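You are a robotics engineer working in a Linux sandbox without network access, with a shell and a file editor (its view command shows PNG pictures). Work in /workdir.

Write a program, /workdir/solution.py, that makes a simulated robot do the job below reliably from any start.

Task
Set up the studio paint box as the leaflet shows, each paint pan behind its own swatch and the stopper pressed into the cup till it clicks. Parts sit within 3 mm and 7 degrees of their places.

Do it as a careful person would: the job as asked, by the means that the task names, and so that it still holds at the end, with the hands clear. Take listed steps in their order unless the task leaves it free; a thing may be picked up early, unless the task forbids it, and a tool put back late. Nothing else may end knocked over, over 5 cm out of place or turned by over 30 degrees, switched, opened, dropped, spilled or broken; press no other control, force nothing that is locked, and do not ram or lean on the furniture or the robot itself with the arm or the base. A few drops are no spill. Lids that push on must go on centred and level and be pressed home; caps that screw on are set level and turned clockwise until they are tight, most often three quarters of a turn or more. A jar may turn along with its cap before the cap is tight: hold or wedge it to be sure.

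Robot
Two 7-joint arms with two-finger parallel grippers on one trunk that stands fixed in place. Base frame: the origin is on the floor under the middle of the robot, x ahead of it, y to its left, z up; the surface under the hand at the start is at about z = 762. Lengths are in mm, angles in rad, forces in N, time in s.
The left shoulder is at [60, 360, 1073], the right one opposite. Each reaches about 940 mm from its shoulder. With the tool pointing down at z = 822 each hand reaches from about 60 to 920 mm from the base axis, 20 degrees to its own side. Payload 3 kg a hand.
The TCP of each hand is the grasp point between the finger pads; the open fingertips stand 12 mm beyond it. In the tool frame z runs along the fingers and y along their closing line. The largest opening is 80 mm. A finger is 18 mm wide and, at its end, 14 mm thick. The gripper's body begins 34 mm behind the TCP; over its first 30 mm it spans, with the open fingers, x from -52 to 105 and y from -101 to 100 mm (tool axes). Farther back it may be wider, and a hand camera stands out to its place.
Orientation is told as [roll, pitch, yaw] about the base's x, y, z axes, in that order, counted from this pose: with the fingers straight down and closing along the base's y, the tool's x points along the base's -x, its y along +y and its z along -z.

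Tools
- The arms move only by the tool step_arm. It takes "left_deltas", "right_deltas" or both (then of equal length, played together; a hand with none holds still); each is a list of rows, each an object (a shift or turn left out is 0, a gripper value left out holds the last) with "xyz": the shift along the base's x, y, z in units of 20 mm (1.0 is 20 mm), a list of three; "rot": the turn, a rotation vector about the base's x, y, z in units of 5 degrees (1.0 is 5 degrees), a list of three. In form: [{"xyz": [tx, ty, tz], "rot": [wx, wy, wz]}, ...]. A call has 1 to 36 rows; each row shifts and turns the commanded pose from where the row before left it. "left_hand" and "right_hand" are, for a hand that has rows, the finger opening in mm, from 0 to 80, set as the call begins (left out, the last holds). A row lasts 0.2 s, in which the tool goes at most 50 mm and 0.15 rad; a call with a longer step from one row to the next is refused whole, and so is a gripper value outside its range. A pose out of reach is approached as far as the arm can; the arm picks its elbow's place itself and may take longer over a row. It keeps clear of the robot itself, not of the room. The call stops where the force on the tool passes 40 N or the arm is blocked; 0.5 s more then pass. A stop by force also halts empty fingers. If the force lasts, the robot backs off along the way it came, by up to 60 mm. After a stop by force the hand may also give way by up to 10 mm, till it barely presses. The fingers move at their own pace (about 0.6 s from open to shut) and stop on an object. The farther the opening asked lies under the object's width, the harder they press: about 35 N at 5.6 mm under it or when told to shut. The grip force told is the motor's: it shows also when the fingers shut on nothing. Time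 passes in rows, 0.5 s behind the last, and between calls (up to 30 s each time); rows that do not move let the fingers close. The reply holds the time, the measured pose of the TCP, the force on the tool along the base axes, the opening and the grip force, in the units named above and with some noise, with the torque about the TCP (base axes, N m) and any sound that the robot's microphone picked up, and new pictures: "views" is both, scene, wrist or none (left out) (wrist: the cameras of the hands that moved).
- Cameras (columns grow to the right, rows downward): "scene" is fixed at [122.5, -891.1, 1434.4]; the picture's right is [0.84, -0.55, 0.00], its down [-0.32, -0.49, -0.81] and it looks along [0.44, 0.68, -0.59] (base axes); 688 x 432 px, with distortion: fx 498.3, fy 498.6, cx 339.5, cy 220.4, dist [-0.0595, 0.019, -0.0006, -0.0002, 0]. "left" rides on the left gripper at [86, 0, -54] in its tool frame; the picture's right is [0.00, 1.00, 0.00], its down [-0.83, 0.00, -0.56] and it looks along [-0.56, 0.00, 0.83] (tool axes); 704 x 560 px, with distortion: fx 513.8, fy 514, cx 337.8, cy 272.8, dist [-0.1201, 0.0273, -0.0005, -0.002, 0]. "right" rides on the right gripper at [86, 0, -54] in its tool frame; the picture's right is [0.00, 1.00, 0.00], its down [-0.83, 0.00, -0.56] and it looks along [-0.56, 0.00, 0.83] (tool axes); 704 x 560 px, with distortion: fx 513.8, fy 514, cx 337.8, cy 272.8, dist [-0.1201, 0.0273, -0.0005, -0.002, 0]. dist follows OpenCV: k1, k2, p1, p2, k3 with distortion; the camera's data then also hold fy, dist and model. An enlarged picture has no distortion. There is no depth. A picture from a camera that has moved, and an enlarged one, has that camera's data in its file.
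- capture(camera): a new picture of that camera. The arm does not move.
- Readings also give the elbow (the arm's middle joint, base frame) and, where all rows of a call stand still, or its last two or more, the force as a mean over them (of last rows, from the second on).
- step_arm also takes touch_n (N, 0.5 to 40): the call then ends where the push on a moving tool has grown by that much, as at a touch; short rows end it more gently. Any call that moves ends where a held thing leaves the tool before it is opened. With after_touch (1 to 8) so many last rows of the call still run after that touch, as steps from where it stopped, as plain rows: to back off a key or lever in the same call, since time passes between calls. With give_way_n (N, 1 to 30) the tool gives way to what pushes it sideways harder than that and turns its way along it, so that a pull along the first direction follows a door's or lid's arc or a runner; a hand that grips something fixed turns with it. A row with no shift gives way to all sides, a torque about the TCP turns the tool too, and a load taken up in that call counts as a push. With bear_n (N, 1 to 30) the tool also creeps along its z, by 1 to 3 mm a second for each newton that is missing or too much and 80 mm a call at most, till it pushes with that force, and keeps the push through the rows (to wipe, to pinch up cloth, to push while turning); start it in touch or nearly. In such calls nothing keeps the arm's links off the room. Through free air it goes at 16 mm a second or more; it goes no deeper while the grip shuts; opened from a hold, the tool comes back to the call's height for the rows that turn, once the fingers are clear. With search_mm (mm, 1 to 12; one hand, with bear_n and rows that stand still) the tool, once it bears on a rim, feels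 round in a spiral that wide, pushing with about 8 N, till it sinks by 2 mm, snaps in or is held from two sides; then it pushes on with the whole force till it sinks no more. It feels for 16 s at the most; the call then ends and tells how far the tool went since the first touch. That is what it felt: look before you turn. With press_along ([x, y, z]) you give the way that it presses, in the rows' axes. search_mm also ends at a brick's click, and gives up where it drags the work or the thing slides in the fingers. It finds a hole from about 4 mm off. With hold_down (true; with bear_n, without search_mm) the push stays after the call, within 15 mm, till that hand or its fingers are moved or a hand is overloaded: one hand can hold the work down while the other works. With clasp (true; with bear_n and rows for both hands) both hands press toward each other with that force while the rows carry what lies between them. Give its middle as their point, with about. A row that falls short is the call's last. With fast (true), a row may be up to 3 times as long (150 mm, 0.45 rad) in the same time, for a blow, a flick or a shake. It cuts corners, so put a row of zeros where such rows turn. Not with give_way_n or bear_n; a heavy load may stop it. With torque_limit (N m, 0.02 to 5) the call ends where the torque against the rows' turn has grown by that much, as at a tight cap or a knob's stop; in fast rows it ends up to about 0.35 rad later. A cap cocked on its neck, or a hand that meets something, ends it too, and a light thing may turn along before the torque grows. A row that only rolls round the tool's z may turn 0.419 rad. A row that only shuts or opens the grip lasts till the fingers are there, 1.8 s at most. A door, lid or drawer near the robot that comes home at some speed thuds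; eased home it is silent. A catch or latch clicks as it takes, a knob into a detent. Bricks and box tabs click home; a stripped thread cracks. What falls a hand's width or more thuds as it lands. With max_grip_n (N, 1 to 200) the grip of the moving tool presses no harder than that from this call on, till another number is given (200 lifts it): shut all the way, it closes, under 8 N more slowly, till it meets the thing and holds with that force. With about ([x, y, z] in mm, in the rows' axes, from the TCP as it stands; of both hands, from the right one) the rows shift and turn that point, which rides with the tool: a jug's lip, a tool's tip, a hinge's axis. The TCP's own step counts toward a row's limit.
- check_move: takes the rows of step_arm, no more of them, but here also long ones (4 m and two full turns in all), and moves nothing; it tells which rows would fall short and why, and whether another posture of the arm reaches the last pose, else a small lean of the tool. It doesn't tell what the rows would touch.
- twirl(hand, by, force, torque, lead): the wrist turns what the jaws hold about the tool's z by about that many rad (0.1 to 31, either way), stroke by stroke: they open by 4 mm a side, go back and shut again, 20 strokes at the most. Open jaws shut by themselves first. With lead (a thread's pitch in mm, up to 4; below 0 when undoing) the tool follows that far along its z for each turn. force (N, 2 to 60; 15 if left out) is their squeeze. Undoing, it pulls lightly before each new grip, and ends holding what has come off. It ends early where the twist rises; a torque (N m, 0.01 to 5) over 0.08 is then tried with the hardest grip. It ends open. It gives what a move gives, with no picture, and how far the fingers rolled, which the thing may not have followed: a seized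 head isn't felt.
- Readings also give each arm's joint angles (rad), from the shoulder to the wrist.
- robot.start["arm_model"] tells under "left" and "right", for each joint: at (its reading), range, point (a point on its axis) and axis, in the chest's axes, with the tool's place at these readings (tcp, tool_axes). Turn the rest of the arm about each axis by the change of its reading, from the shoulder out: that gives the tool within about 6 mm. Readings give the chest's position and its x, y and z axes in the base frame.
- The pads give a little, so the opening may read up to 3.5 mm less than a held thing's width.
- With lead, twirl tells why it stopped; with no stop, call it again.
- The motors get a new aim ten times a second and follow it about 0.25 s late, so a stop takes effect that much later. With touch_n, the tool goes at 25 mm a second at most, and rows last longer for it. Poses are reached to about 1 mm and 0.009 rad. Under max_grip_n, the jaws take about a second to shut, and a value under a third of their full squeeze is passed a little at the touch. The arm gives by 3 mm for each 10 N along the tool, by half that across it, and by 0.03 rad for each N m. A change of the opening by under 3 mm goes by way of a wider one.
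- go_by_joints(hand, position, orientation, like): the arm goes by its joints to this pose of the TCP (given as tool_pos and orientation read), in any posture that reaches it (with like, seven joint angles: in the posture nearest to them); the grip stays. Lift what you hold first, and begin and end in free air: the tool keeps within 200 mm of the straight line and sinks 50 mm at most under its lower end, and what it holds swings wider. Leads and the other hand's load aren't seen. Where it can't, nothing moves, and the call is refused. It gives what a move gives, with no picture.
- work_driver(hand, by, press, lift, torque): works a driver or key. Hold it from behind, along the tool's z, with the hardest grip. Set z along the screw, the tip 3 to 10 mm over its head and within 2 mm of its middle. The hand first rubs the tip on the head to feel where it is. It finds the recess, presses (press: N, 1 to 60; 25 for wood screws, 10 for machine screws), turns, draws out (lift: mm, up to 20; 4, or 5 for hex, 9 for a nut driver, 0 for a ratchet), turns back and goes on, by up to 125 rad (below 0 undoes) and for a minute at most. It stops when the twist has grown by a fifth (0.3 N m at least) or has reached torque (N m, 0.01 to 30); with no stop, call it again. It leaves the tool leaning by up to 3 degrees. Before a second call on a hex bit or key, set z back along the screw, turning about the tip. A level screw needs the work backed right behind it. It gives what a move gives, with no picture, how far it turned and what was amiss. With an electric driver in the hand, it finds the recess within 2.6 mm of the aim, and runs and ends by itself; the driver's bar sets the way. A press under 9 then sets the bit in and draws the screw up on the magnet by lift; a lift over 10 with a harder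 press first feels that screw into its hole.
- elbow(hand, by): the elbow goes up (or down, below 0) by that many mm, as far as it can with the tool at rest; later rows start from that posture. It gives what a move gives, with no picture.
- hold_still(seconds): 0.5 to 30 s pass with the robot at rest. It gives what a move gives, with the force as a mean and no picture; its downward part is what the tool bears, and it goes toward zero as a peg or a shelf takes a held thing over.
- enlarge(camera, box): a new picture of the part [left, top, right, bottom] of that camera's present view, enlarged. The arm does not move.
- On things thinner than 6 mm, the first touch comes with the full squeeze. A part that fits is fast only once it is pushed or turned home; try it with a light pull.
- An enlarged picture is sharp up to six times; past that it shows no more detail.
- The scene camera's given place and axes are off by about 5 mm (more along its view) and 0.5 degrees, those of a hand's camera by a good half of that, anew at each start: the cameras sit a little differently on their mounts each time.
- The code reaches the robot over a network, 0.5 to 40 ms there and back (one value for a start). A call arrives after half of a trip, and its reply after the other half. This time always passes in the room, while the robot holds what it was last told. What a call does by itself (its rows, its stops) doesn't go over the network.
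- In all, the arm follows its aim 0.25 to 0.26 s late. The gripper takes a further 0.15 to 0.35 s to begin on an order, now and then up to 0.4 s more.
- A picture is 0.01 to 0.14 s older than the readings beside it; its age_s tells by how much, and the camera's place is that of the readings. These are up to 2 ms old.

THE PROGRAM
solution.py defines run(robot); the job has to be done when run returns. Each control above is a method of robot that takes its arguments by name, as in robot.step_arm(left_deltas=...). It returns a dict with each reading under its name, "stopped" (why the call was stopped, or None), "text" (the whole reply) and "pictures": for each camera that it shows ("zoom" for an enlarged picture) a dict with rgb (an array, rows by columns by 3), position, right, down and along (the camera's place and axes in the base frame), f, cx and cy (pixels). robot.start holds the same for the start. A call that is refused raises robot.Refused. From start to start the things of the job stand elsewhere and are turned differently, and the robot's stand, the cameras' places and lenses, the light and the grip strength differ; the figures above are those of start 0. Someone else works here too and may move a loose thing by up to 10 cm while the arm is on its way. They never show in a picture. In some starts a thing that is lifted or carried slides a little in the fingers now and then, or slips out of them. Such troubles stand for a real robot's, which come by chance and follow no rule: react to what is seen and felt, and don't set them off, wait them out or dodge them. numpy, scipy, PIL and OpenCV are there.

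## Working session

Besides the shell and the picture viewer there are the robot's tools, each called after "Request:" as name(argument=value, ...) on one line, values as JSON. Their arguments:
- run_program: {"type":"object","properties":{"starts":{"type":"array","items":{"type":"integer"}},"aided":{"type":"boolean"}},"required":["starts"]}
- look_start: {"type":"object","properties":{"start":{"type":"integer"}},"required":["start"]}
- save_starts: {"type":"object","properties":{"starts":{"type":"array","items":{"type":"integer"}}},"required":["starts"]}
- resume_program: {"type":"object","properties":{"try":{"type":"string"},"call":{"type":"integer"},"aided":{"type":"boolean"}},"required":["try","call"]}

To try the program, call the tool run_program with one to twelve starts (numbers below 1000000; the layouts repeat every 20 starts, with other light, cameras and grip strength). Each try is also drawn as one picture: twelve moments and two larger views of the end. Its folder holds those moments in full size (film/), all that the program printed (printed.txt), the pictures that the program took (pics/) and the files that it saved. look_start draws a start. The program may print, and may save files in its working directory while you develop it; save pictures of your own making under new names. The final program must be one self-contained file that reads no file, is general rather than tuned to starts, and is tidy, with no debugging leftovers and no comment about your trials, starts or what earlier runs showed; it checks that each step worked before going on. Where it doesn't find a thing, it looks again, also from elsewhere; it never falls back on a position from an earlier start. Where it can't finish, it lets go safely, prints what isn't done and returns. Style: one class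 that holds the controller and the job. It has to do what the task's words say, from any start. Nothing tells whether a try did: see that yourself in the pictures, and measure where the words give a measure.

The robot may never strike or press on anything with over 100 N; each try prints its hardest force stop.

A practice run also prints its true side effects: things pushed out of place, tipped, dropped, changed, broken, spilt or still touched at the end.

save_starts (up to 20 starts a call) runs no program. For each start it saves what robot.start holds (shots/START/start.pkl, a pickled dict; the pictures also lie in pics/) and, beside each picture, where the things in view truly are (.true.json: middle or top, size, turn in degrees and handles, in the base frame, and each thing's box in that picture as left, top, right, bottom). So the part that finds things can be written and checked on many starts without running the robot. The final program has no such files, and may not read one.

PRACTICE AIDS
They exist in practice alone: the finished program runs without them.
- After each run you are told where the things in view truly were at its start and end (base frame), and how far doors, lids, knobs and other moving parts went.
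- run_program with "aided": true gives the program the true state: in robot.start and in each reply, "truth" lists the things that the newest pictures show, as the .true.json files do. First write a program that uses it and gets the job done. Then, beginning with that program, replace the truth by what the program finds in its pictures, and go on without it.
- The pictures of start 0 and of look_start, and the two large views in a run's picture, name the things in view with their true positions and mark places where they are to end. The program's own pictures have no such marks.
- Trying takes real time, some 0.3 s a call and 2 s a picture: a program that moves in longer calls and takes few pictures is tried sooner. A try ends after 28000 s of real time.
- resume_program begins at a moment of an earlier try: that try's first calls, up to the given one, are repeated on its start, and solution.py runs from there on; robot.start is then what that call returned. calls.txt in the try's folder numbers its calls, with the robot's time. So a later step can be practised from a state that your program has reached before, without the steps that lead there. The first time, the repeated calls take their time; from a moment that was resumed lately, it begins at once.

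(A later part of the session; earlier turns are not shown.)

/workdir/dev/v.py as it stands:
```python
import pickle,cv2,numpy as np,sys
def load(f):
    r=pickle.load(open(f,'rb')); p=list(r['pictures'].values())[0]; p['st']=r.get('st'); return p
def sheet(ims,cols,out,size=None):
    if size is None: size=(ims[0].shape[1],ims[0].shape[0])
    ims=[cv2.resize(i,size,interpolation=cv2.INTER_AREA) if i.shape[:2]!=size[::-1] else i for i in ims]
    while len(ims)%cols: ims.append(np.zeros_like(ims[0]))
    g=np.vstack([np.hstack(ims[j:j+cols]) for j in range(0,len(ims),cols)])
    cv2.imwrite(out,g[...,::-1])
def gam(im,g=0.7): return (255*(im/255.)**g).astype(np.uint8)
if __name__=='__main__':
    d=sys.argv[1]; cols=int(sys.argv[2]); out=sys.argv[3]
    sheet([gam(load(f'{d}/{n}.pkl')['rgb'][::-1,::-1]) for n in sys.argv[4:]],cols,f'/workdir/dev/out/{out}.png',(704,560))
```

Request:
run_program(starts=[6013,7000,7001,7002,7003,7004,7005,7006,7007,7008,7009])

```text
start 6013: the program ran to its end; ended at 548 s after 396 calls; force stops 0; side effects: none; picture: runs/023_start6013/film.png
truly, at the start (base frame, mm): studio paint box middle [667.0, -290.0, 781.0], turned -90.0 degrees; yellow paint pan middle [609.0, -546.0, 778.0], turned -87.0 degrees; orange paint pan middle [609.0, -34.0, 778.0], turned -92.0 degrees; red paint pan middle [675.0, -88.0, 778.0], turned -90.0 degrees; pink paint pan middle [609.0, 74.0, 778.0], turned -95.0 degrees; purple paint pan middle [609.0, -654.0, 778.0], turned -95.0 degrees; blue paint pan middle [675.0, 20.0, 778.0], turned -93.0 degrees; teal paint pan middle [596.0, -82.0, 778.0], turned 63.0 degrees; green paint pan middle [609.0, -600.0, 778.0], turned -91.0 degrees; beige paint pan middle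 [675.0, -34.0, 778.0], turned -86.0 degrees; brown paint pan middle [608.0, -483.0, 778.0], turned 5.0 degrees; black paint pan middle [609.0, 20.0, 778.0], turned -88.0 degrees; white paint pan middle [675.0, 74.0, 778.0], turned -89.0 degrees; mixing dish middle [702.0, -505.0, 779.0], turned -90.0 degrees; water cup middle [702.0, -583.0, 789.0], turned -90.0 degrees; studio paintbrush middle [735.0, -10.0, 782.0], turned 180.0 degrees
truly, at the end (base frame, mm): studio paint box middle [668.0, -290.0, 781.0], turned -91.0 degrees; yellow paint pan middle [687.0, -174.0, 787.0], turned -91.0 degrees; orange paint pan middle [687.0, -205.0, 787.0], turned -91.0 degrees; red paint pan middle [687.0, -236.0, 787.0], turned -91.0 degrees; pink paint pan middle [686.0, -267.0, 787.0], turned -90.0 degrees; purple paint pan middle [686.0, -298.0, 787.0], turned -90.0 degrees; blue paint pan middle [686.0, -329.0, 787.0], turned -91.0 degrees; teal paint pan middle [623.0, -173.0, 787.0], turned 90.0 degrees; green paint pan middle [623.0, -204.0, 787.0], turned -91.0 degrees; beige paint pan middle [622.0, -235.0, 787.0], turned -91.0 degrees; brown paint pan middle [622.0, -266.0, 787.0], turned 89.0 degrees; black paint pan middle [623.0, -297.0, 787.0], turned -91.0 degrees; white paint pan middle [622.0, -329.0, 787.0], turned -91.0 degrees; mixing dish middle [617.0, -387.0, 787.0], turned -91.0 degrees; water cup middle [685.0, -388.0, 797.0], turned -77.0 degrees; studio paintbrush middle [739.0, -250.0, 799.0], turned -3.0 degrees
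Trying again: the beige pan is not where it was
The paint box is set up.

start 7000: the program ran to its end; ended at 536 s after 390 calls; force stops 0; side effects: none; picture: runs/023_start7000/film.png
truly, at the start (base frame, mm): studio paint box middle [520.0, -186.0, 781.0], turned -87.0 degrees; yellow paint pan middle [509.0, -446.0, 778.0], turned -87.0 degrees; orange paint pan middle [509.0, 66.0, 778.0], turned -92.0 degrees; red paint pan middle [575.0, 12.0, 778.0], turned -90.0 degrees; pink paint pan middle [509.0, 174.0, 778.0], turned -95.0 degrees; purple paint pan middle [509.0, -554.0, 778.0], turned -95.0 degrees; blue paint pan middle [575.0, 120.0, 778.0], turned -93.0 degrees; teal paint pan middle [510.0, 3.0, 778.0], turned 36.0 degrees; green paint pan middle [509.0, -500.0, 778.0], turned -91.0 degrees; beige paint pan middle [575.0, 66.0, 778.0], turned -86.0 degrees; brown paint pan middle [509.0, -392.0, 778.0], turned -94.0 degrees; black paint pan middle [491.0, 126.0, 778.0], turned 102.0 degrees; white paint pan middle [575.0, 174.0, 778.0], turned -89.0 degrees; mixing dish middle [682.0, -549.0, 776.0], turned -125.0 degrees; water cup middle [602.0, -483.0, 789.0], turned -90.0 degrees; studio paintbrush middle [635.0, 90.0, 782.0], turned 180.0 degrees
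truly, at the end (base frame, mm): studio paint box middle [520.0, -186.0, 781.0], turned -87.0 degrees; yellow paint pan middle [531.0, -69.0, 786.0], turned -87.0 degrees; orange paint pan middle [533.0, -100.0, 786.0], turned -87.0 degrees; red paint pan middle [535.0, -130.0, 786.0], turned -87.0 degrees; pink paint pan middle [537.0, -161.0, 786.0], turned -87.0 degrees; purple paint pan middle [539.0, -192.0, 786.0], turned -87.0 degrees; blue paint pan middle [539.0, -223.0, 786.0], turned -87.0 degrees; teal paint pan middle [468.0, -72.0, 785.0], turned 93.0 degrees; green paint pan middle [469.0, -104.0, 785.0], turned -87.0 degrees; beige paint pan middle [471.0, -134.0, 785.0], turned -87.0 degrees; brown paint pan middle [473.0, -165.0, 785.0], turned -87.0 degrees; black paint pan middle [474.0, -196.0, 785.0], turned 93.0 degrees; white paint pan middle [476.0, -228.0, 785.0], turned -87.0 degrees; mixing dish middle [475.0, -287.0, 785.0], turned -87.0 degrees; water cup middle [543.0, -283.0, 797.0], turned -72.0 degrees; studio paintbrush middle [587.0, -141.0, 799.0], turned -177.0 degrees
The paint box is set up.

start 7001: the program ran to its end; ended at 698 s after 473 calls; force stops 1, the hardest at 40 N; side effects: none; picture: runs/023_start7001/film.png
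truly, at the start (base frame, mm): studio paint box middle [619.0, -246.0, 781.0], turned -90.0 degrees; yellow paint pan middle [540.0, -501.0, 778.0], turned 133.0 degrees; orange paint pan middle [559.0, 16.0, 778.0], turned -92.0 degrees; red paint pan middle [625.0, -38.0, 778.0], turned -90.0 degrees; pink paint pan middle [559.0, 124.0, 778.0], turned -95.0 degrees; purple paint pan middle [548.0, -598.0, 778.0], turned 9.0 degrees; blue paint pan middle [625.0, 70.0, 778.0], turned -93.0 degrees; teal paint pan middle [559.0, -38.0, 778.0], turned -85.0 degrees; green paint pan middle [559.0, -550.0, 778.0], turned -91.0 degrees; beige paint pan middle [625.0, 16.0, 778.0], turned -86.0 degrees; brown paint pan middle [559.0, -442.0, 778.0], turned -94.0 degrees; black paint pan middle [559.0, 70.0, 778.0], turned -88.0 degrees; white paint pan middle [622.0, 141.0, 778.0], turned -77.0 degrees; mixing dish middle [662.0, -447.0, 779.0], turned 57.0 degrees; water cup middle [652.0, -533.0, 789.0], turned -90.0 degrees; studio paintbrush middle [685.0, 40.0, 782.0], turned 180.0 degrees
truly, at the end (base frame, mm): studio paint box middle [619.0, -246.0, 781.0], turned -90.0 degrees; yellow paint pan middle [637.0, -130.0, 787.0], turned 90.0 degrees; orange paint pan middle [637.0, -161.0, 787.0], turned -90.0 degrees; red paint pan middle [637.0, -192.0, 787.0], turned -90.0 degrees; pink paint pan middle [636.0, -224.0, 787.0], turned -90.0 degrees; purple paint pan middle [637.0, -254.0, 787.0], turned -90.0 degrees; blue paint pan middle [637.0, -285.0, 787.0], turned -90.0 degrees; teal paint pan middle [572.0, -131.0, 787.0], turned -90.0 degrees; beige paint pan middle [573.0, -192.0, 787.0], turned -90.0 degrees; brown paint pan middle [572.0,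 -223.0, 787.0], turned -90.0 degrees; black paint pan middle [573.0, -254.0, 787.0], turned -90.0 degrees; white paint pan middle [574.0, -285.0, 787.0], turned -90.0 degrees; mixing dish middle [569.0, -344.0, 787.0], turned 90.0 degrees; water cup middle [638.0, -344.0, 797.0], turned -74.0 degrees; studio paintbrush middle [688.0, -205.0, 799.0], turned 0.0 degrees; cup stopper middle [638.0, -344.0, 822.0], turned -95.0 degrees
Trying again: the beige pan slipped out of the fingers
Trying again: the dish slipped out of the fingers
Trying again: the stopper does not sit in the fingers as it should
The paint box is set up.

start 7002: the program ran to its end; ended at 560 s after 384 calls; force stops 0; side effects: none; picture: runs/023_start7002/film.png
truly, at the start (base frame, mm): studio paint box middle [608.0, -131.0, 781.0], turned -89.0 degrees; yellow paint pan middle [559.0, -396.0, 778.0], turned -87.0 degrees; orange paint pan middle [559.0, 116.0, 778.0], turned -92.0 degrees; red paint pan middle [625.0, 62.0, 778.0], turned -90.0 degrees; pink paint pan middle [559.0, 224.0, 778.0], turned -95.0 degrees; purple paint pan middle [559.0, -504.0, 778.0], turned -95.0 degrees; blue paint pan middle [625.0, 170.0, 778.0], turned -93.0 degrees; teal paint pan middle [559.0, 62.0, 778.0], turned -85.0 degrees; green paint pan middle [559.0, -450.0, 778.0], turned -91.0 degrees; beige paint pan middle [625.0, 116.0, 778.0], turned -86.0 degrees; brown paint pan middle [559.0, -342.0, 778.0], turned -94.0 degrees; black paint pan middle [559.0, 170.0, 778.0], turned -88.0 degrees; white paint pan middle [625.0, 224.0, 778.0], turned -89.0 degrees; mixing dish middle [655.0, -367.0, 779.0], turned -177.0 degrees; water cup middle [652.0, -433.0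, 789.0], turned -90.0 degrees; studio paintbrush middle [685.0, 140.0, 782.0], turned 180.0 degrees
truly, at the end (base frame, mm): studio paint box middle [608.0, -131.0, 781.0], turned -89.0 degrees; yellow paint pan middle [624.0, -14.0, 787.0], turned -89.0 degrees; orange paint pan middle [624.0, -46.0, 787.0], turned -89.0 degrees; red paint pan middle [625.0, -76.0, 787.0], turned -89.0 degrees; pink paint pan middle [626.0, -108.0, 787.0], turned -89.0 degrees; blue paint pan middle [627.0, -169.0, 787.0], turned -89.0 degrees; teal paint pan middle [560.0, -16.0, 787.0], turned -89.0 degrees; green paint pan middle [561.0, -47.0, 787.0], turned -88.0 degrees; beige paint pan middle [562.0, -78.0, 787.0], turned -89.0 degrees; brown paint pan middle [562.0, -108.0, 787.0], turned -89.0 degrees; black paint pan middle [563.0, -139.0, 787.0], turned -89.0 degrees; white paint pan middle [563.0, -171.0, 787.0], turned -89.0 degrees; mixing dish middle [560.0, -230.0, 787.0], turned -89.0 degrees; water cup middle [629.0, -229.0, 797.0], turned -74.0 degrees; studio paintbrush middle [678.0, -89.0, 798.0], turned -179.0 degrees; cup stopper middle [629.0, -229.0, 822.0], turned -58.0 degrees
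The paint box is set up.

start 7003: the program ran to its end; ended at 562 s after 395 calls; force stops 0; side effects: none; picture: runs/023_start7003/film.png
truly, at the start (base frame, mm): studio paint box middle [635.0, -189.0, 781.0], turned -90.0 degrees; yellow paint pan middle [609.0, -446.0, 778.0], turned -87.0 degrees; orange paint pan middle [609.0, 66.0, 778.0], turned -92.0 degrees; red paint pan middle [675.0, 12.0, 778.0], turned -90.0 degrees; pink paint pan middle [609.0, 174.0, 778.0], turned -95.0 degrees; purple paint pan middle [627.0, -548.0, 778.0], turned -128.0 degrees; blue paint pan middle [675.0, 120.0, 778.0], turned -93.0 degrees; teal paint pan middle [609.0, 12.0, 778.0], turned -85.0 degrees; green paint pan middle [609.0, -500.0, 778.0], turned -91.0 degrees; beige paint pan middle [675.0, 66.0, 778.0], turned -86.0 degrees; brown paint pan middle [609.0, -392.0, 778.0], turned -94.0 degrees; black paint pan middle [609.0, 120.0, 778.0], turned -88.0 degrees; white paint pan middle [675.0, 174.0, 778.0], turned -89.0 degrees; mixing dish middle [843.0, -560.0, 771.0], turned -94.0 degrees; water cup middle [702.0, -483.0, 789.0], turned -90.0 degrees; studio paintbrush middle [735.0, 90.0, 782.0], turned 180.0 degrees
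truly, at the end (base frame, mm): studio paint box middle [635.0, -189.0, 781.0], turned -90.0 degrees; yellow paint pan middle [653.0, -72.0, 786.0], turned -90.0 degrees; orange paint pan middle [654.0, -104.0, 786.0], turned -90.0 degrees; red paint pan middle [653.0, -135.0, 786.0], turned -90.0 degrees; pink paint pan middle [653.0, -166.0, 786.0], turned -90.0 degrees; purple paint pan middle [653.0, -197.0, 786.0], turned -90.0 degrees; blue paint pan middle [654.0, -228.0, 786.0], turned -90.0 degrees; teal paint pan middle [589.0, -73.0, 785.0], turned -90.0 degrees; green paint pan middle [589.0, -104.0, 785.0], turned -90.0 degrees; beige paint pan middle [589.0, -134.0, 785.0], turned -90.0 degrees; brown paint pan middle [589.0, -166.0, 785.0], turned -90.0 degrees; black paint pan middle [589.0, -196.0, 785.0], turned -90.0 degrees; white paint pan middle [589.0, -228.0, 785.0], turned -90.0 degrees; mixing dish middle [585.0, -287.0, 785.0], turned -90.0 degrees; water cup middle [653.0, -287.0, 796.0], turned -76.0 degrees; studio paintbrush middle [705.0, -149.0, 799.0], turned -179.0 degrees
The paint box is set up.

start 7004: the program ran to its end; ended at 561 s after 400 calls; force stops 0; side effects: none; picture: runs/023_start7004/film.png
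truly, at the start (base frame, mm): studio paint box middle [701.0, -238.0, 781.0], turned -92.0 degrees; yellow paint pan middle [659.0, -496.0, 778.0], turned -87.0 degrees; orange paint pan middle [659.0, 16.0, 778.0], turned -92.0 degrees; red paint pan middle [725.0, -38.0, 778.0], turned -90.0 degrees; pink paint pan middle [659.0, 124.0, 778.0], turned -95.0 degrees; purple paint pan middle [659.0, -604.0, 778.0], turned -95.0 degrees; blue paint pan middle [719.0, 58.0, 778.0], turned 96.0 degrees; teal paint pan middle [659.0, -38.0, 778.0], turned -85.0 degrees; green paint pan middle [659.0, -550.0, 778.0], turned -91.0 degrees; beige paint pan middle [725.0, 16.0, 778.0], turned -86.0 degrees; brown paint pan middle [666.0, -427.0, 778.0], turned 39.0 degrees; black paint pan middle [659.0, 70.0, 778.0], turned -88.0 degrees; white paint pan middle [725.0, 124.0, 778.0], turned -89.0 degrees; mixing dish middle [775.0, -429.0, 779.0], turned 1.0 degrees; water cup middle [752.0, -533.0, 789.0], turned -90.0 degrees; studio paintbrush middle [785.0, 40.0, 782.0], turned -180.0 degrees
truly, at the end (base frame, mm): studio paint box middle [701.0, -238.0, 782.0], turned -92.0 degrees; yellow paint pan middle [722.0, -123.0, 788.0], turned -91.0 degrees; orange paint pan middle [721.0, -154.0, 787.0], turned -91.0 degrees; red paint pan middle [720.0, -185.0, 787.0], turned -91.0 degrees; pink paint pan middle [720.0, -216.0, 787.0], turned -91.0 degrees; purple paint pan middle [719.0, -247.0, 787.0], turned -92.0 degrees; blue paint pan middle [718.0, -278.0, 787.0], turned 88.0 degrees; teal paint pan middle [658.0, -121.0, 787.0], turned -92.0 degrees; green paint pan middle [657.0, -153.0, 786.0], turned -92.0 degrees; beige paint pan middle [656.0,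 -183.0, 786.0], turned -92.0 degrees; brown paint pan middle [655.0, -214.0, 786.0], turned 88.0 degrees; black paint pan middle [655.0, -245.0, 786.0], turned -92.0 degrees; white paint pan middle [654.0, -276.0, 785.0], turned -92.0 degrees; mixing dish middle [648.0, -335.0, 785.0], turned 88.0 degrees; water cup middle [715.0, -336.0, 797.0], turned -76.0 degrees; studio paintbrush middle [772.0, -200.0, 800.0], turned 178.0 degrees
The paint box is set up.

start 7005: the program ran to its end; ended at 770 s after 516 calls; force stops 0; side effects: none; picture: runs/023_start7005/film.png
truly, at the start (base frame, mm): studio paint box middle [751.0, -186.0, 781.0], turned -91.0 degrees; yellow paint pan middle [709.0, -446.0, 778.0], turned -87.0 degrees; orange paint pan middle [709.0, 66.0, 778.0], turned -92.0 degrees; red paint pan middle [775.0, 12.0, 778.0], turned -90.0 degrees; pink paint pan middle [709.0, 174.0, 778.0], turned -95.0 degrees; purple paint pan middle [709.0, -554.0, 778.0], turned -95.0 degrees; blue paint pan middle [775.0, 120.0, 778.0], turned -93.0 degrees; teal paint pan middle [709.0, 12.0, 778.0], turned -85.0 degrees; green paint pan middle [709.0, -500.0, 778.0], turned -91.0 degrees; beige paint pan middle [775.0, 66.0, 778.0], turned -86.0 degrees; brown paint pan middle [709.0, -392.0, 778.0], turned -94.0 degrees; black paint pan middle [709.0, 120.0, 778.0], turned -88.0 degrees; white paint pan middle [775.0, 174.0, 778.0], turned -89.0 degrees; mixing dish middle [807.0, -380.0, 779.0], turned -37.0 degrees; water cup middle [802.0, -483.0, 789.0], turned -90.0 degrees; studio paintbrush middle [835.0, 90.0, 782.0], turned 180.0 degrees
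truly, at the end (base frame, mm): studio paint box middle [751.0, -186.0, 781.0], turned -91.0 degrees; yellow paint pan middle [771.0, -70.0, 787.0], turned -91.0 degrees; orange paint pan middle [771.0, -101.0, 787.0], turned -91.0 degrees; red paint pan middle [770.0, -132.0, 787.0], turned -91.0 degrees; pink paint pan middle [769.0, -163.0, 787.0], turned -91.0 degrees; purple paint pan middle [768.0, -194.0, 787.0], turned -91.0 degrees; blue paint pan middle [768.0, -226.0, 787.0], turned -91.0 degrees; teal paint pan middle [708.0, -69.0, 787.0], turned -91.0 degrees; green paint pan middle [707.0, -99.0, 786.0], turned -91.0 degrees; beige paint pan middle [706.0, -130.0, 786.0], turned -91.0 degrees; brown paint pan middle [705.0, -161.0, 786.0], turned -91.0 degrees; black paint pan middle [705.0, -193.0, 786.0], turned -91.0 degrees; white paint pan middle [705.0, -224.0, 786.0], turned -91.0 degrees; mixing dish middle [700.0, -283.0, 787.0], turned 89.0 degrees; water cup middle [766.0, -284.0, 797.0], turned -77.0 degrees; studio paintbrush middle [822.0, -148.0, 799.0], turned -1.0 degrees
The paint box is set up.

start 7006: the program ran to its end; ended at 516 s after 370 calls; force stops 0; side effects: none; picture: runs/023_start7006/film.png
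truly, at the start (base frame, mm): studio paint box middle [567.0, -190.0, 781.0], turned -90.0 degrees; yellow paint pan middle [509.0, -446.0, 778.0], turned -87.0 degrees; orange paint pan middle [509.0, 66.0, 778.0], turned -92.0 degrees; red paint pan middle [575.0, -4.0, 778.0], turned -118.0 degrees; pink paint pan middle [509.0, 174.0, 778.0], turned -95.0 degrees; purple paint pan middle [509.0, -554.0, 778.0], turned -95.0 degrees; blue paint pan middle [575.0, 120.0, 778.0], turned -93.0 degrees; teal paint pan middle [509.0, 12.0, 778.0], turned -85.0 degrees; green paint pan middle [516.0, -496.0, 778.0], turned -41.0 degrees; beige paint pan middle [575.0, 66.0, 778.0], turned -86.0 degrees; brown paint pan middle [509.0, -392.0, 778.0], turned -94.0 degrees; black paint pan middle [509.0, 120.0, 778.0], turned -88.0 degrees; white paint pan middle [575.0, 174.0, 778.0], turned -89.0 degrees; mixing dish middle [594.0, -383.0, 779.0], turned 54.0 degrees; water cup middle [622.0, -477.0, 789.0], turned -12.0 degrees; studio paintbrush middle [635.0, 90.0, 782.0], turned 180.0 degrees
truly, at the end (base frame, mm): studio paint box middle [567.0, -190.0, 781.0], turned -90.0 degrees; yellow paint pan middle [585.0, -74.0, 787.0], turned -90.0 degrees; orange paint pan middle [585.0, -105.0, 787.0], turned -90.0 degrees; red paint pan middle [585.0, -136.0, 787.0], turned -90.0 degrees; pink paint pan middle [585.0, -167.0, 787.0], turned -90.0 degrees; purple paint pan middle [585.0, -198.0, 787.0], turned -90.0 degrees; blue paint pan middle [585.0, -229.0, 787.0], turned -90.0 degrees; teal paint pan middle [521.0, -74.0, 787.0], turned -90.0 degrees; green paint pan middle [522.0, -105.0, 787.0], turned 90.0 degrees; beige paint pan middle [521.0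, -136.0, 787.0], turned -90.0 degrees; brown paint pan middle [521.0, -167.0, 787.0], turned -90.0 degrees; black paint pan middle [521.0, -198.0, 787.0], turned -90.0 degrees; white paint pan middle [521.0, -229.0, 787.0], turned -90.0 degrees; mixing dish middle [517.0, -288.0, 787.0], turned 90.0 degrees; water cup middle [585.0, -288.0, 797.0], turned 17.0 degrees; studio paintbrush middle [637.0, -150.0, 798.0], turned 0.0 degrees
The paint box is set up.

start 7007: the program ran to its end; ended at 654 s after 446 calls; force stops 0; side effects: none; picture: runs/023_start7007/film.png
truly, at the start (base frame, mm): studio paint box middle [714.0, -201.0, 781.0], turned -89.0 degrees; yellow paint pan middle [659.0, -446.0, 778.0], turned -87.0 degrees; orange paint pan middle [659.0, 66.0, 778.0], turned -92.0 degrees; red paint pan middle [725.0, 12.0, 778.0], turned -90.0 degrees; pink paint pan middle [659.0, 174.0, 778.0], turned -95.0 degrees; purple paint pan middle [659.0, -554.0, 778.0], turned -95.0 degrees; blue paint pan middle [725.0, 120.0, 778.0], turned -93.0 degrees; teal paint pan middle [659.0, 12.0, 778.0], turned -85.0 degrees; green paint pan middle [639.0, -502.0, 778.0], turned 172.0 degrees; beige paint pan middle [725.0, 66.0, 778.0], turned -86.0 degrees; brown paint pan middle [659.0, -392.0, 778.0], turned -94.0 degrees; black paint pan middle [659.0, 120.0, 778.0], turned -88.0 degrees; white paint pan middle [725.0, 174.0, 778.0], turned -89.0 degrees; mixing dish middle [736.0, -406.0, 779.0], turned -159.0 degrees; water cup middle [752.0, -483.0, 789.0], turned -90.0 degrees; studio paintbrush middle [785.0, 90.0, 782.0], turned 180.0 degrees
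truly, at the end (base frame, mm): studio paint box middle [714.0, -201.0, 781.0], turned -89.0 degrees; yellow paint pan middle [730.0, -84.0, 787.0], turned -89.0 degrees; orange paint pan middle [730.0, -115.0, 787.0], turned -88.0 degrees; red paint pan middle [730.0, -147.0, 787.0], turned -89.0 degrees; pink paint pan middle [732.0, -178.0, 787.0], turned -89.0 degrees; purple paint pan middle [732.0, -208.0, 787.0], turned -89.0 degrees; blue paint pan middle [732.0, -240.0, 787.0], turned -89.0 degrees; teal paint pan middle [665.0, -85.0, 787.0], turned -89.0 degrees; green paint pan middle [666.0, -117.0, 787.0], turned -89.0 degrees; beige paint pan middle [667.0, -147.0, 787.0], turned -89.0 degrees; brown paint pan middle [667.0, -179.0, 787.0], turned -89.0 degrees; black paint pan middle [667.0, -209.0, 787.0], turned -89.0 degrees; white paint pan middle [668.0, -241.0, 787.0], turned -89.0 degrees; mixing dish middle [666.0, -300.0, 787.0], turned -88.0 degrees; water cup middle [734.0, -299.0, 797.0], turned -74.0 degrees; studio paintbrush middle [783.0, -161.0, 799.0], turned -178.0 degrees
The paint box is set up.

start 7008: the program ran to its end; ended at 1394 s after 955 calls; force stops 0; side effects: none; picture: runs/023_start7008/film.png
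truly, at the start (base frame, mm): studio paint box middle [663.0, -235.0, 781.0], turned -92.0 degrees; yellow paint pan middle [611.0, -481.0, 778.0], turned -86.0 degrees; orange paint pan middle [609.0, 16.0, 778.0], turned -92.0 degrees; red paint pan middle [675.0, -38.0, 778.0], turned -90.0 degrees; pink paint pan middle [609.0, 124.0, 778.0], turned -95.0 degrees; purple paint pan middle [612.0, -589.0, 778.0], turned -94.0 degrees; blue paint pan middle [691.0, 71.0, 778.0], turned -45.0 degrees; teal paint pan middle [609.0, -38.0, 778.0], turned -85.0 degrees; green paint pan middle [602.0, -541.0, 778.0], turned -63.0 degrees; beige paint pan middle [675.0, 16.0, 778.0], turned -86.0 degrees; brown paint pan middle [611.0, -427.0, 778.0], turned -93.0 degrees; black paint pan middle [609.0, 70.0, 778.0], turned -88.0 degrees; white paint pan middle [675.0, 124.0, 778.0], turned -89.0 degrees; mixing dish middle [704.0, -439.0, 779.0], turned -89.0 degrees; water cup middle [704.0, -517.0, 789.0], turned -89.0 degrees; studio paintbrush middle [735.0, 40.0, 782.0], turned 180.0 degrees
truly, at the end (base frame, mm): studio paint box middle [669.0, -235.0, 781.0], turned -91.0 degrees; orange paint pan middle [690.0, -151.0, 787.0], turned -91.0 degrees; red paint pan middle [689.0, -181.0, 787.0], turned -91.0 degrees; pink paint pan middle [688.0, -212.0, 787.0], turned -91.0 degrees; purple paint pan middle [687.0, -243.0, 787.0], turned -91.0 degrees; blue paint pan middle [687.0, -274.0, 787.0], turned -91.0 degrees; teal paint pan middle [626.0, -118.0, 787.0], turned -90.0 degrees; beige paint pan middle [625.0, -180.0, 787.0], turned -91.0 degrees; brown paint pan middle [624.0, -211.0, 787.0], turned -91.0 degrees; black paint pan middle [622.0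, -273.0, 787.0], turned -91.0 degrees; white paint pan middle [526.0, -312.0, 769.0], turned -152.0 degrees; mixing dish middle [704.0, -439.0, 779.0], turned -89.0 degrees; water cup middle [704.0, -517.0, 789.0], turned -89.0 degrees; studio paintbrush middle [735.0, 40.0, 782.0], turned 180.0 degrees; cup stopper middle [705.0, -585.0, 782.0], turned -89.0 degrees; water cup board middle [669.0, -507.0, 766.0], turned -89.0 degrees
Trying again: the black pan is not between the fingers
Trying again: the white pan does not go into its seat
Trying again: the white pan does not go into its seat
Trying again: the white pan does not go into its seat
Trying again: the white pan does not go into its seat
Trying again: the white pan does not go into its seat
Trying again: the white pan does not go into its seat
Trying again: the white pan does not go into its seat
Trying again: the white pan does not go into its seat
Trying again: the white pan does not go into its seat
Trying again: the white pan does not go into its seat
Trying again: the white pan does not go into its seat
Trying again: the white pan does not go into its seat
Cannot go on: the white pan cannot be put in its place
Not done: white pan, dish, cup, stopper, brush

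start 7009: the program ran to its end; ended at 589 s after 425 calls; force stops 0; side effects: none; picture: runs/023_start7009/film.png
truly, at the start (base frame, mm): studio paint box middle [606.0, -196.0, 781.0], turned -93.0 degrees; yellow paint pan middle [559.0, -446.0, 778.0], turned -87.0 degrees; orange paint pan middle [559.0, 66.0, 778.0], turned -92.0 degrees; red paint pan middle [643.0, -5.0, 778.0], turned -176.0 degrees; pink paint pan middle [559.0, 174.0, 778.0], turned -95.0 degrees; purple paint pan middle [559.0, -554.0, 778.0], turned -95.0 degrees; blue paint pan middle [641.0, 125.0, 778.0], turned 128.0 degrees; teal paint pan middle [559.0, 12.0, 778.0], turned -85.0 degrees; green paint pan middle [559.0, -500.0, 778.0], turned -91.0 degrees; beige paint pan middle [625.0, 66.0, 778.0], turned -86.0 degrees; brown paint pan middle [559.0, -392.0, 778.0], turned -94.0 degrees; black paint pan middle [559.0, 120.0, 778.0], turned -88.0 degrees; white paint pan middle [625.0, 174.0, 778.0], turned -89.0 degrees; mixing dish middle [655.0, -380.0, 779.0], turned -7.0 degrees; water cup middle [652.0, -483.0, 789.0], turned -90.0 degrees; studio paintbrush middle [685.0, 90.0, 782.0], turned 180.0 degrees
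truly, at the end (base frame, mm): studio paint box middle [606.0, -196.0, 781.0], turned -93.0 degrees; yellow paint pan middle [630.0, -82.0, 787.0], turned -93.0 degrees; orange paint pan middle [628.0, -113.0, 787.0], turned -93.0 degrees; red paint pan middle [627.0, -144.0, 787.0], turned -92.0 degrees; pink paint pan middle [626.0, -175.0, 787.0], turned -93.0 degrees; purple paint pan middle [624.0, -205.0, 787.0], turned -93.0 degrees; blue paint pan middle [622.0, -236.0, 787.0], turned 87.0 degrees; teal paint pan middle [565.0, -79.0, 787.0], turned -93.0 degrees; beige paint pan middle [563.0, -140.0, 787.0], turned -93.0 degrees; black paint pan middle [560.0, -202.0, 787.0], turned -93.0 degrees; white paint pan middle [559.0, -233.0, 787.0], turned -94.0 degrees; mixing dish middle [551.0, -291.0, 787.0], turned 87.0 degrees; water cup middle [620.0, -295.0, 797.0], turned -70.0 degrees; studio paintbrush middle [678.0, -159.0, 798.0], turned 177.0 degrees; cup stopper middle [620.0, -295.0, 822.0], turned -62.0 degrees; water cup board middle [617.0, -473.0, 766.0], turned -90.0 degrees
Trying again: the dish does not go into its seat
The paint box is set up.
```

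View /workdir/runs/023_start7008/film.png

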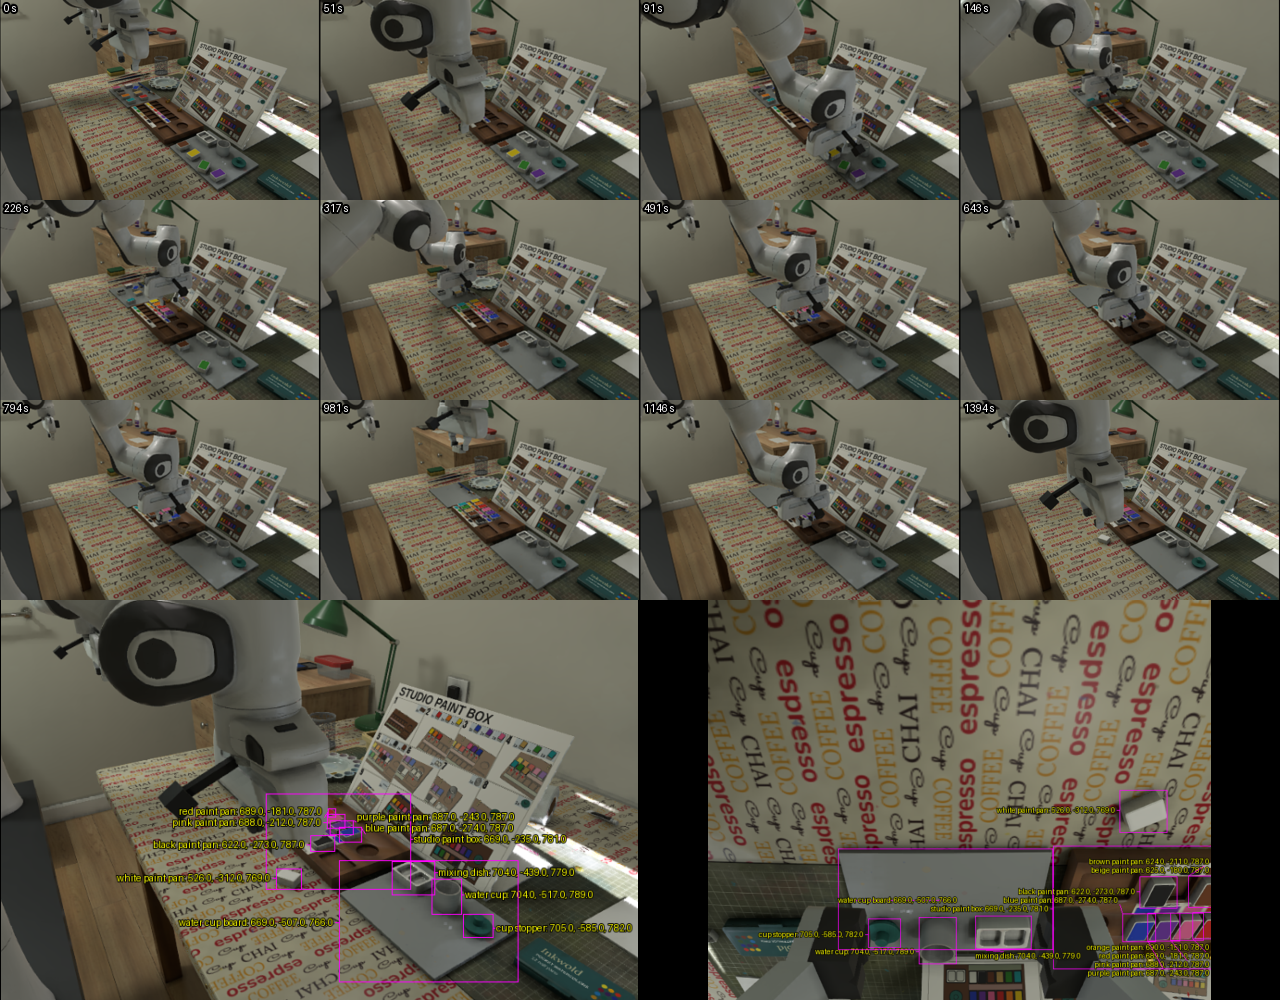

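```bash
cd /workdir; mkdir -p keep/src_v3; cp src/* keep/src_v3/; cp solution.py keep/solution_v3.py; ls runs/023_start7008/pics | grep png | sed -n '85,125p' | tr '\n' ' '; cat dev/sh.py; cat dev/sec.sh; cat dev/build.sh; ls dev
```

```text
289_zoom.png 291_zoom.png 301_right.png 303_zoom.png 311_right.png 313_zoom.png 322_zoom.png 324_zoom.png 330_right.png 332_zoom.png 339_right.png 341_zoom.png 347_zoom.png 349_zoom.png 357_right.png 358_zoom.png 360_zoom.png 367_right.png 370_zoom.png 375_right.png 377_zoom.png 383_zoom.png 385_zoom.png 396_right.png 398_right.png 401_zoom.png 411_right.png 413_right.png 416_zoom.png 425_right.png 427_right.png 431_zoom.png 441_zoom.png 444_zoom.png 451_right.png 453_right.png 456_zoom.png 462_right.png 464_right.png 468_zoom.png 475_right.png # sh.py cols run:n[:k] ...   k = index of logged fit, 'a' all over .5, '-' none; default best
from lib import *
ims=[]
NM={p.name:[k for k in ('PAN','WHITE_PAN','DISH','CUP','STOPPER','BRUSH') if globals()[k] is p.shape][0] for p in parts_in_order()}
for a in sys.argv[2:]:
    r,n,*k=a.split(':'); v=getview(r,int(n)); L=v.m['log']
    L=[] if k in (['-'],['b']) or not L else [l for l in L if l[3]>.5] if k==['a'] else [L[int(k[0])]] if k else [max(L,key=lambda l:l[3])]
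    if k==['b']: L=[(NM[n0]+'.tumbled',None,T,0) for n0,_,_,_,_,_,T,_ in v.m['best'] if T is not None]
    ims.append(draw(v,[(eval(l[0]),l[2],'%s %.2f'%(l[0][:3],l[3])) for l in L],title=a))
sheet(ims,int(sys.argv[1]),'/workdir/dev/out/a.png',(704,560))
#!/bin/bash
# sec.sh run_start pattern count [width]
f=$(ls -d /workdir/runs/$1*)/log.txt; n=$(grep -n "$2" $f | head -1 | cut -d: -f1); echo "######## $1 $2"
sed -n "$n,\$p" $f | grep -v -E "missing|scan |  box .* True" | head -$3 | sed -E 's/ t[0-9]+ r[0-9]+\]/]/; s/ +/ /g' | cut -c1-${4:-170}
#!/bin/bash
cd /workdir; cat src/geo.py src/vis.py src/shapes.py src/job.py > solution.py
if [ "$1" != final ]; then cat dev/dbg.py >> solution.py; echo "STOP = '$1'" >> solution.py; [ -n "$2" ] && cat $2 >> solution.py; fi
python3 -c "import solution"
ba.py
base.py
brushdrop.py
brushlean.py
build.sh
chk.py
dbg.py
drop.py
e1.py
e2.py
e3.py
e40.py
e41.py
e42.py
e43.py
e44.py
e45.py
e46.py
e47.py
e48.py
e49.py
e50.py
e51.py
e52.py
e53.py
e54.py
e55.py
ed.py
ends.py
fake.py
geo.py
lib.py
out
sec.sh
sh.py
src_run008
src_run009
t1.py
t10.py
t11.py
t12.py
t13.py
t14.py
t15.py
t16.py
t17.py
t18.py
t19.py
t2.py
t20.py
t21.py
t22.py
t23.py
t24.py
t25.py
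t3.py
t30.py
t31.py
t32.py
t33.py
t34.py
t35.py
t36.py
t37.py
t38.py
t39.py
t4.py
t40.py
t41.py
t42.py
t43.py
t5.py
t50.py
t51.py
t52.py
t53.py
t6.py
t60.py
t61.py
t62.py
t63.py
t64.py
t7.py
t70.py
t8.py
t9.py
t_stray.py
v.py
vis.py
```

```bash
cd /workdir; cat dev/dbg.py; cat dev/lib.py; bash dev/build.sh none
```

```text
# ================= development wrapper =================
import time, pickle, traceback, builtins
np.set_printoptions(suppress=True, linewidth=200, precision=1)
LOG = open('log.txt', 'w', buffering=1)
def log(*a): builtins.print(*a, file=LOG)
def print(*a):
    log(*a)
    if not str(a[0]).startswith('Trying'): builtins.print(*a)
_refine = refine
NAMES = {id(v): k for k, v in dict(BOX=BOX, LEAFLET=LEAFLET, PAN=PAN, WHITE_PAN=WHITE_PAN, DISH=DISH, CUP=CUP, STOPPER=STOPPER, BRUSH=BRUSH).items()}
NAMES.update({id(s.tumbled): NAMES[id(s)] + '.tumbled' for s in SHAPES if s.tumbled})
def P(T): return '(%.1f %.1f %.1f y%.1f t%.1f)' % (*T[:3, 3], heading(T), angle(T[:3, 2], (0, 0, 1)))
def refine(shape, guess, views, *a, **k):
    f = _refine(shape, guess, views, *a, **k); view = views[-1]
    if hasattr(view, 'log'): view.log.append((NAMES[id(shape)], guess, f.pose, f.score, f.share))
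    return f
class Counter:
    def __init__(s, robot): s._r = robot; s.n = 0; s.truth = []; s.start = robot.start; s.Refused = robot.Refused
    def __getattr__(s, k):
        f = getattr(s._r, k)
        def g(**kw):
            s.n += 1
            r = f(**kw)
            if r.get('truth'): s.truth = r['truth']
            return r
        return g
class Dev(PaintBoxJob):
    def __init__(s, robot):
        s.ul = []; s.views = []; s.t0 = time.time(); super().__init__(Counter(robot))
    def say(s, *a): log('[%d t%.0f r%.0f]' % (s.robot.n, s.reply['time'], time.time() - s.t0), *a)
    def step(s, rows, opening=None, **o):
        try: return super().step(rows, opening, **o)
        finally:
            r = s.reply; extra = r.get('heard') or ''
            if (r['stopped'] and 'as much as was asked' not in r['stopped']) or extra or 'bear_n' in o:
                s.say('   step:', (r['stopped'] or '')[:70], extra, P(s.tool @ DOWN), r[s.arm.name + '_contact_force'], s.opening)
    def picture(s, of=None):
        v = super().picture(of); v.log = []; s.last = v
        v.meta = dict(n=s.robot.n, arm=s.arm.name, zoom=of is not None, eye=v.eye, mounted=v.mounted, tool=s.tool, opening=s.opening, log=v.log, box=s.box, drift=s.arm.drift, white=s.arm.white,
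                      parts={p.name: p.pose for p in s.parts}, tints=dict(s.arm.tints), leaflet=s.leaflet, table=s.table, best=[])
        s.views.append(v.meta)
        return v
    def best(s):
        l = max(s.last.log, key=lambda l: l[3], default=None)
        return 'none' if l is None else 'fit %s s%.2f v%.2f n%d moved %s' % (P(l[2]), l[3], l[4], len(s.last.log), gap(l[1], l[2])[:3])
    def see_box(s, v):
        b = s.box; ok = super().see_box(v); s.say('  box', s.arm.name, ok, s.best()); return ok
    def find_leaflet(s):
        try: return super().find_leaflet()
        finally: s.say('leaflet', s.best())
    def calibrate(s):
        super().calibrate(); s.say('calibrated', s.arm.name, s.arm.fix[:3, 3].round(2).tolist(), gap(pose(), s.arm.fix)[3:] * 1e3, P(s.box), 'white', s.arm.white)
    def unlikeness(s, part, colours, brightness=0.3):
        u = super().unlikeness(part, colours, brightness); s.ul.append((round(float(np.mean(u)), 2), part.name.split()[0])); return u
    def recognise(s, shape, guess, others):
        s.ul = []; f = super().recognise(shape, guess, others); v = s.last
        s.say('  see', NAMES[id(shape)], f.part and f.part.name, P(f.pose), 's%.2f/%.2f v%.2f' % (v.log[0][3], v.log[1][3], v.log[0][4]), gap(guess, f.pose)[:3], sorted(s.ul)[:2]); return f
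    def fit_tumbled(s, part, views, centre, span, rise, *a):
        view = views[-1]; t = time.process_time()
        k = len(view.log); f = super().fit_tumbled(part, views, centre, span, rise, *a)
        view.meta['best'].append((part.name, [v.meta['n'] for v in views], centre, span, rise, a, f and f.pose, s.truth(part)))
        s.say('  tumbled', part.name, 'pics', *[v.meta['n'] for v in views], centre[:2], span, f and '%s s%.2f m%.2f v%.2f' % (P(f.pose), f.score, f.merit, f.share), 'top %.2f' % max([l[3] for l in view.log[k:]], default=0), s.true(part, f), '%.0fs' % (time.process_time() - t)); return f
    def truth(s, part):
        things = s.robot.truth['things'] if isinstance(s.robot.truth, dict) else s.robot.truth
        t = [t for t in things if part.name.split()[0] in t['name'] and ('pan' in t['name']) == ('pan' in part.name) and not (part.name == 'cup' and 'stopper' in t['name'])]
        return t[0] if t else None
    def joints(s): return np.round(s.reply[s.arm.name + '_joint angles'], 2).tolist()
    def park(s):
        j = s.joints(); c = s.contorted(); super().park()
        if c: s.say('  UNWIND', s.arm.name, j, s.joints(), s.reply['stopped'], P(s.tool @ DOWN))
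    def true(s, part, f):
        t = s.truth(part)
        if not t: return ''
        return 'TRUE %s t%s %s' % (t['centre'], t.get('tilt'), '' if f is None else apply(f.pose, part.shape.tumbled.middle) - t['centre'])
    def measure_in_fingers(s, part):
        h = part.hold
        try: super().measure_in_fingers(part)
        finally: s.say('  in fingers', s.best(), 'slid', apply(part.hold @ inv(h), (0, 0, 8)) - (0, 0, 8), np.degrees(gap(h, part.hold)[3:]), 'w', s.opening)
    def scan(s, view):
        s.say('scan', s.arm.name, P(s.tool @ DOWN)); super().scan(view); s.say('  missing', [p.name for p in s.parts if p.pose is None])
    def plan(s, part, *a, **k):
        t = time.time(); p = super().plan(part, *a, **k)
        s.say('  plan', part.name, None if p is None else '%s w%d open %d/%d cost %.1f pick %s put %s %s' % (p.pick.arm.name, p.pick.grip.width, p.pick.opening, p.put.opening, p.cost, P(p.pick.tool @ DOWN), P(p.put.tool @ DOWN), 'RELAY t%.0f' % tilt(p.spot) if p.spot is not None else ''), '%.1fs' % (time.time() - t)); return p
    def set_fingers(s, opening):
        f = s.reply[s.arm.name + '_contact_force']; super().set_fingers(opening)
        if opening == 0: s.say('  shut', s.opening, P(s.tool @ DOWN), f[2], s.reply[s.arm.name + '_contact_force'][2], s.arm.name, s.joints())
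    def lower(s, part, T):
        r = super().lower(part, T); s.say('  lowered', part.name, 'short %.1f' % r, gap(T, part.pose)[:2], s.reply['stopped'] is not None, s.reply[s.arm.name + '_contact_force']); return r
    def let_go(s, opening):
        if tilt(s.tool @ DOWN) > 20: s.say('  let go', P(s.load.pose), P(s.tool @ DOWN), s.reply[s.arm.name + '_joint angles'])
        super().let_go(opening)
    def settle(s, goal, within):
        n = s.robot.n
        try: super().settle(goal, within)
        finally:
            e = gap(s.tool, goal)
            if s.robot.n - n > 3: s.say('  settle', s.robot.n - n, e[:3], np.degrees(e[3:]))
    def sits_right(s, part):
        ok = super().sits_right(part); s.say('  SEAT', part.name, ok, apply(inv(s.box), part.pose[:3, 3]) - part.seat[:3, 3]); return ok
    def bring_home(s, part):
        s.say('==', part.name, s.arm.name, s.joints())
        if STOP == part.name: raise Mishap('dev stop')
        super().bring_home(part)
def run(robot):
    job = Dev(robot)
    try: job.run()
    except Exception: print(traceback.format_exc())
    job.say('end'); pickle.dump(job.views, open('views.pkl', 'wb'))
import sys,time,json,pickle,glob; sys.path.insert(0,'/workdir/dev')
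exec(''.join(open(f'/workdir/src/{n}.py').read() for n in ('geo','vis','shapes','job')))
from v import load,sheet,gam
np.set_printoptions(suppress=True,linewidth=200,precision=2)
def rundir(r):
    a,_,b=str(r).partition('.'); return sorted(glob.glob(f'/workdir/runs/{int(a):03d}_start'+(b or '*')))[0]
_V={}
def metas(r):
    if r not in _V: _V[r]={m['n']:m for m in pickle.load(open(rundir(r)+'/views.pkl','rb'))}
    return _V[r]
def getview(r,n):
    m=metas(r)[n]; F=sorted((f for f in glob.glob(f'{rundir(r)}/pics/*.png') if int(f.split('/')[-1].split('_')[0])>0),key=lambda f:int(f.split('/')[-1].split('_')[0])); f=F[list(metas(r)).index(n)]
    j=json.load(open(f[:-3]+'json')); j['rgb']=cv2.imread(f)[...,::-1].copy()
    v=camera_of(j); v.raw=j['rgb']; v.eye=m['eye']; v.mounted=m['mounted']; v.fingers=moved(fingers(round(m['opening'])),m['tool']); v.m=m; return v
def around(v,but=None):
    m=v.m; S=[] if m['box'] is None else moved(BOX.solids,m['box'])
    for p in parts_in_order():
        if m['parts'][p.name] is not None and p.name!=but: S+=moved(p.shape.solids,m['parts'][p.name])
    return S
def draw(view,items,g=.7,title=''):
    im=np.ascontiguousarray(gam(view.raw,g)[::-1,::-1]); H,W=im.shape[:2]
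    for it in items:
        shape,T=it[:2]
        P,_,c,_=model_edges(shape,T,view,[])
        if len(P)==0: continue
        uv=[W-1,H-1]-project(view,apply(T,P))
        for (u,v),k in zip(uv,c): cv2.circle(im,(int(round(u*16)),int(round(v*16))),12,(255,0,0) if k<=0 else (255,255,0),-1,cv2.LINE_AA,4)
        if len(it)>2: cv2.putText(im,it[2],(max(0,int(uv[:,0].min())),max(12,int(uv[:,1].min())-2)),0,.45,(0,255,255),1,cv2.LINE_AA)
    cv2.putText(im,title,(5,H-8),0,.6,(0,255,0),2,cv2.LINE_AA)
    return im
def Pz(T): return '(%.1f %.1f %.1f y%.1f t%.1f)' % (*T[:3, 3], heading(T), angle(T[:3, 2], (0, 0, 1)))
```

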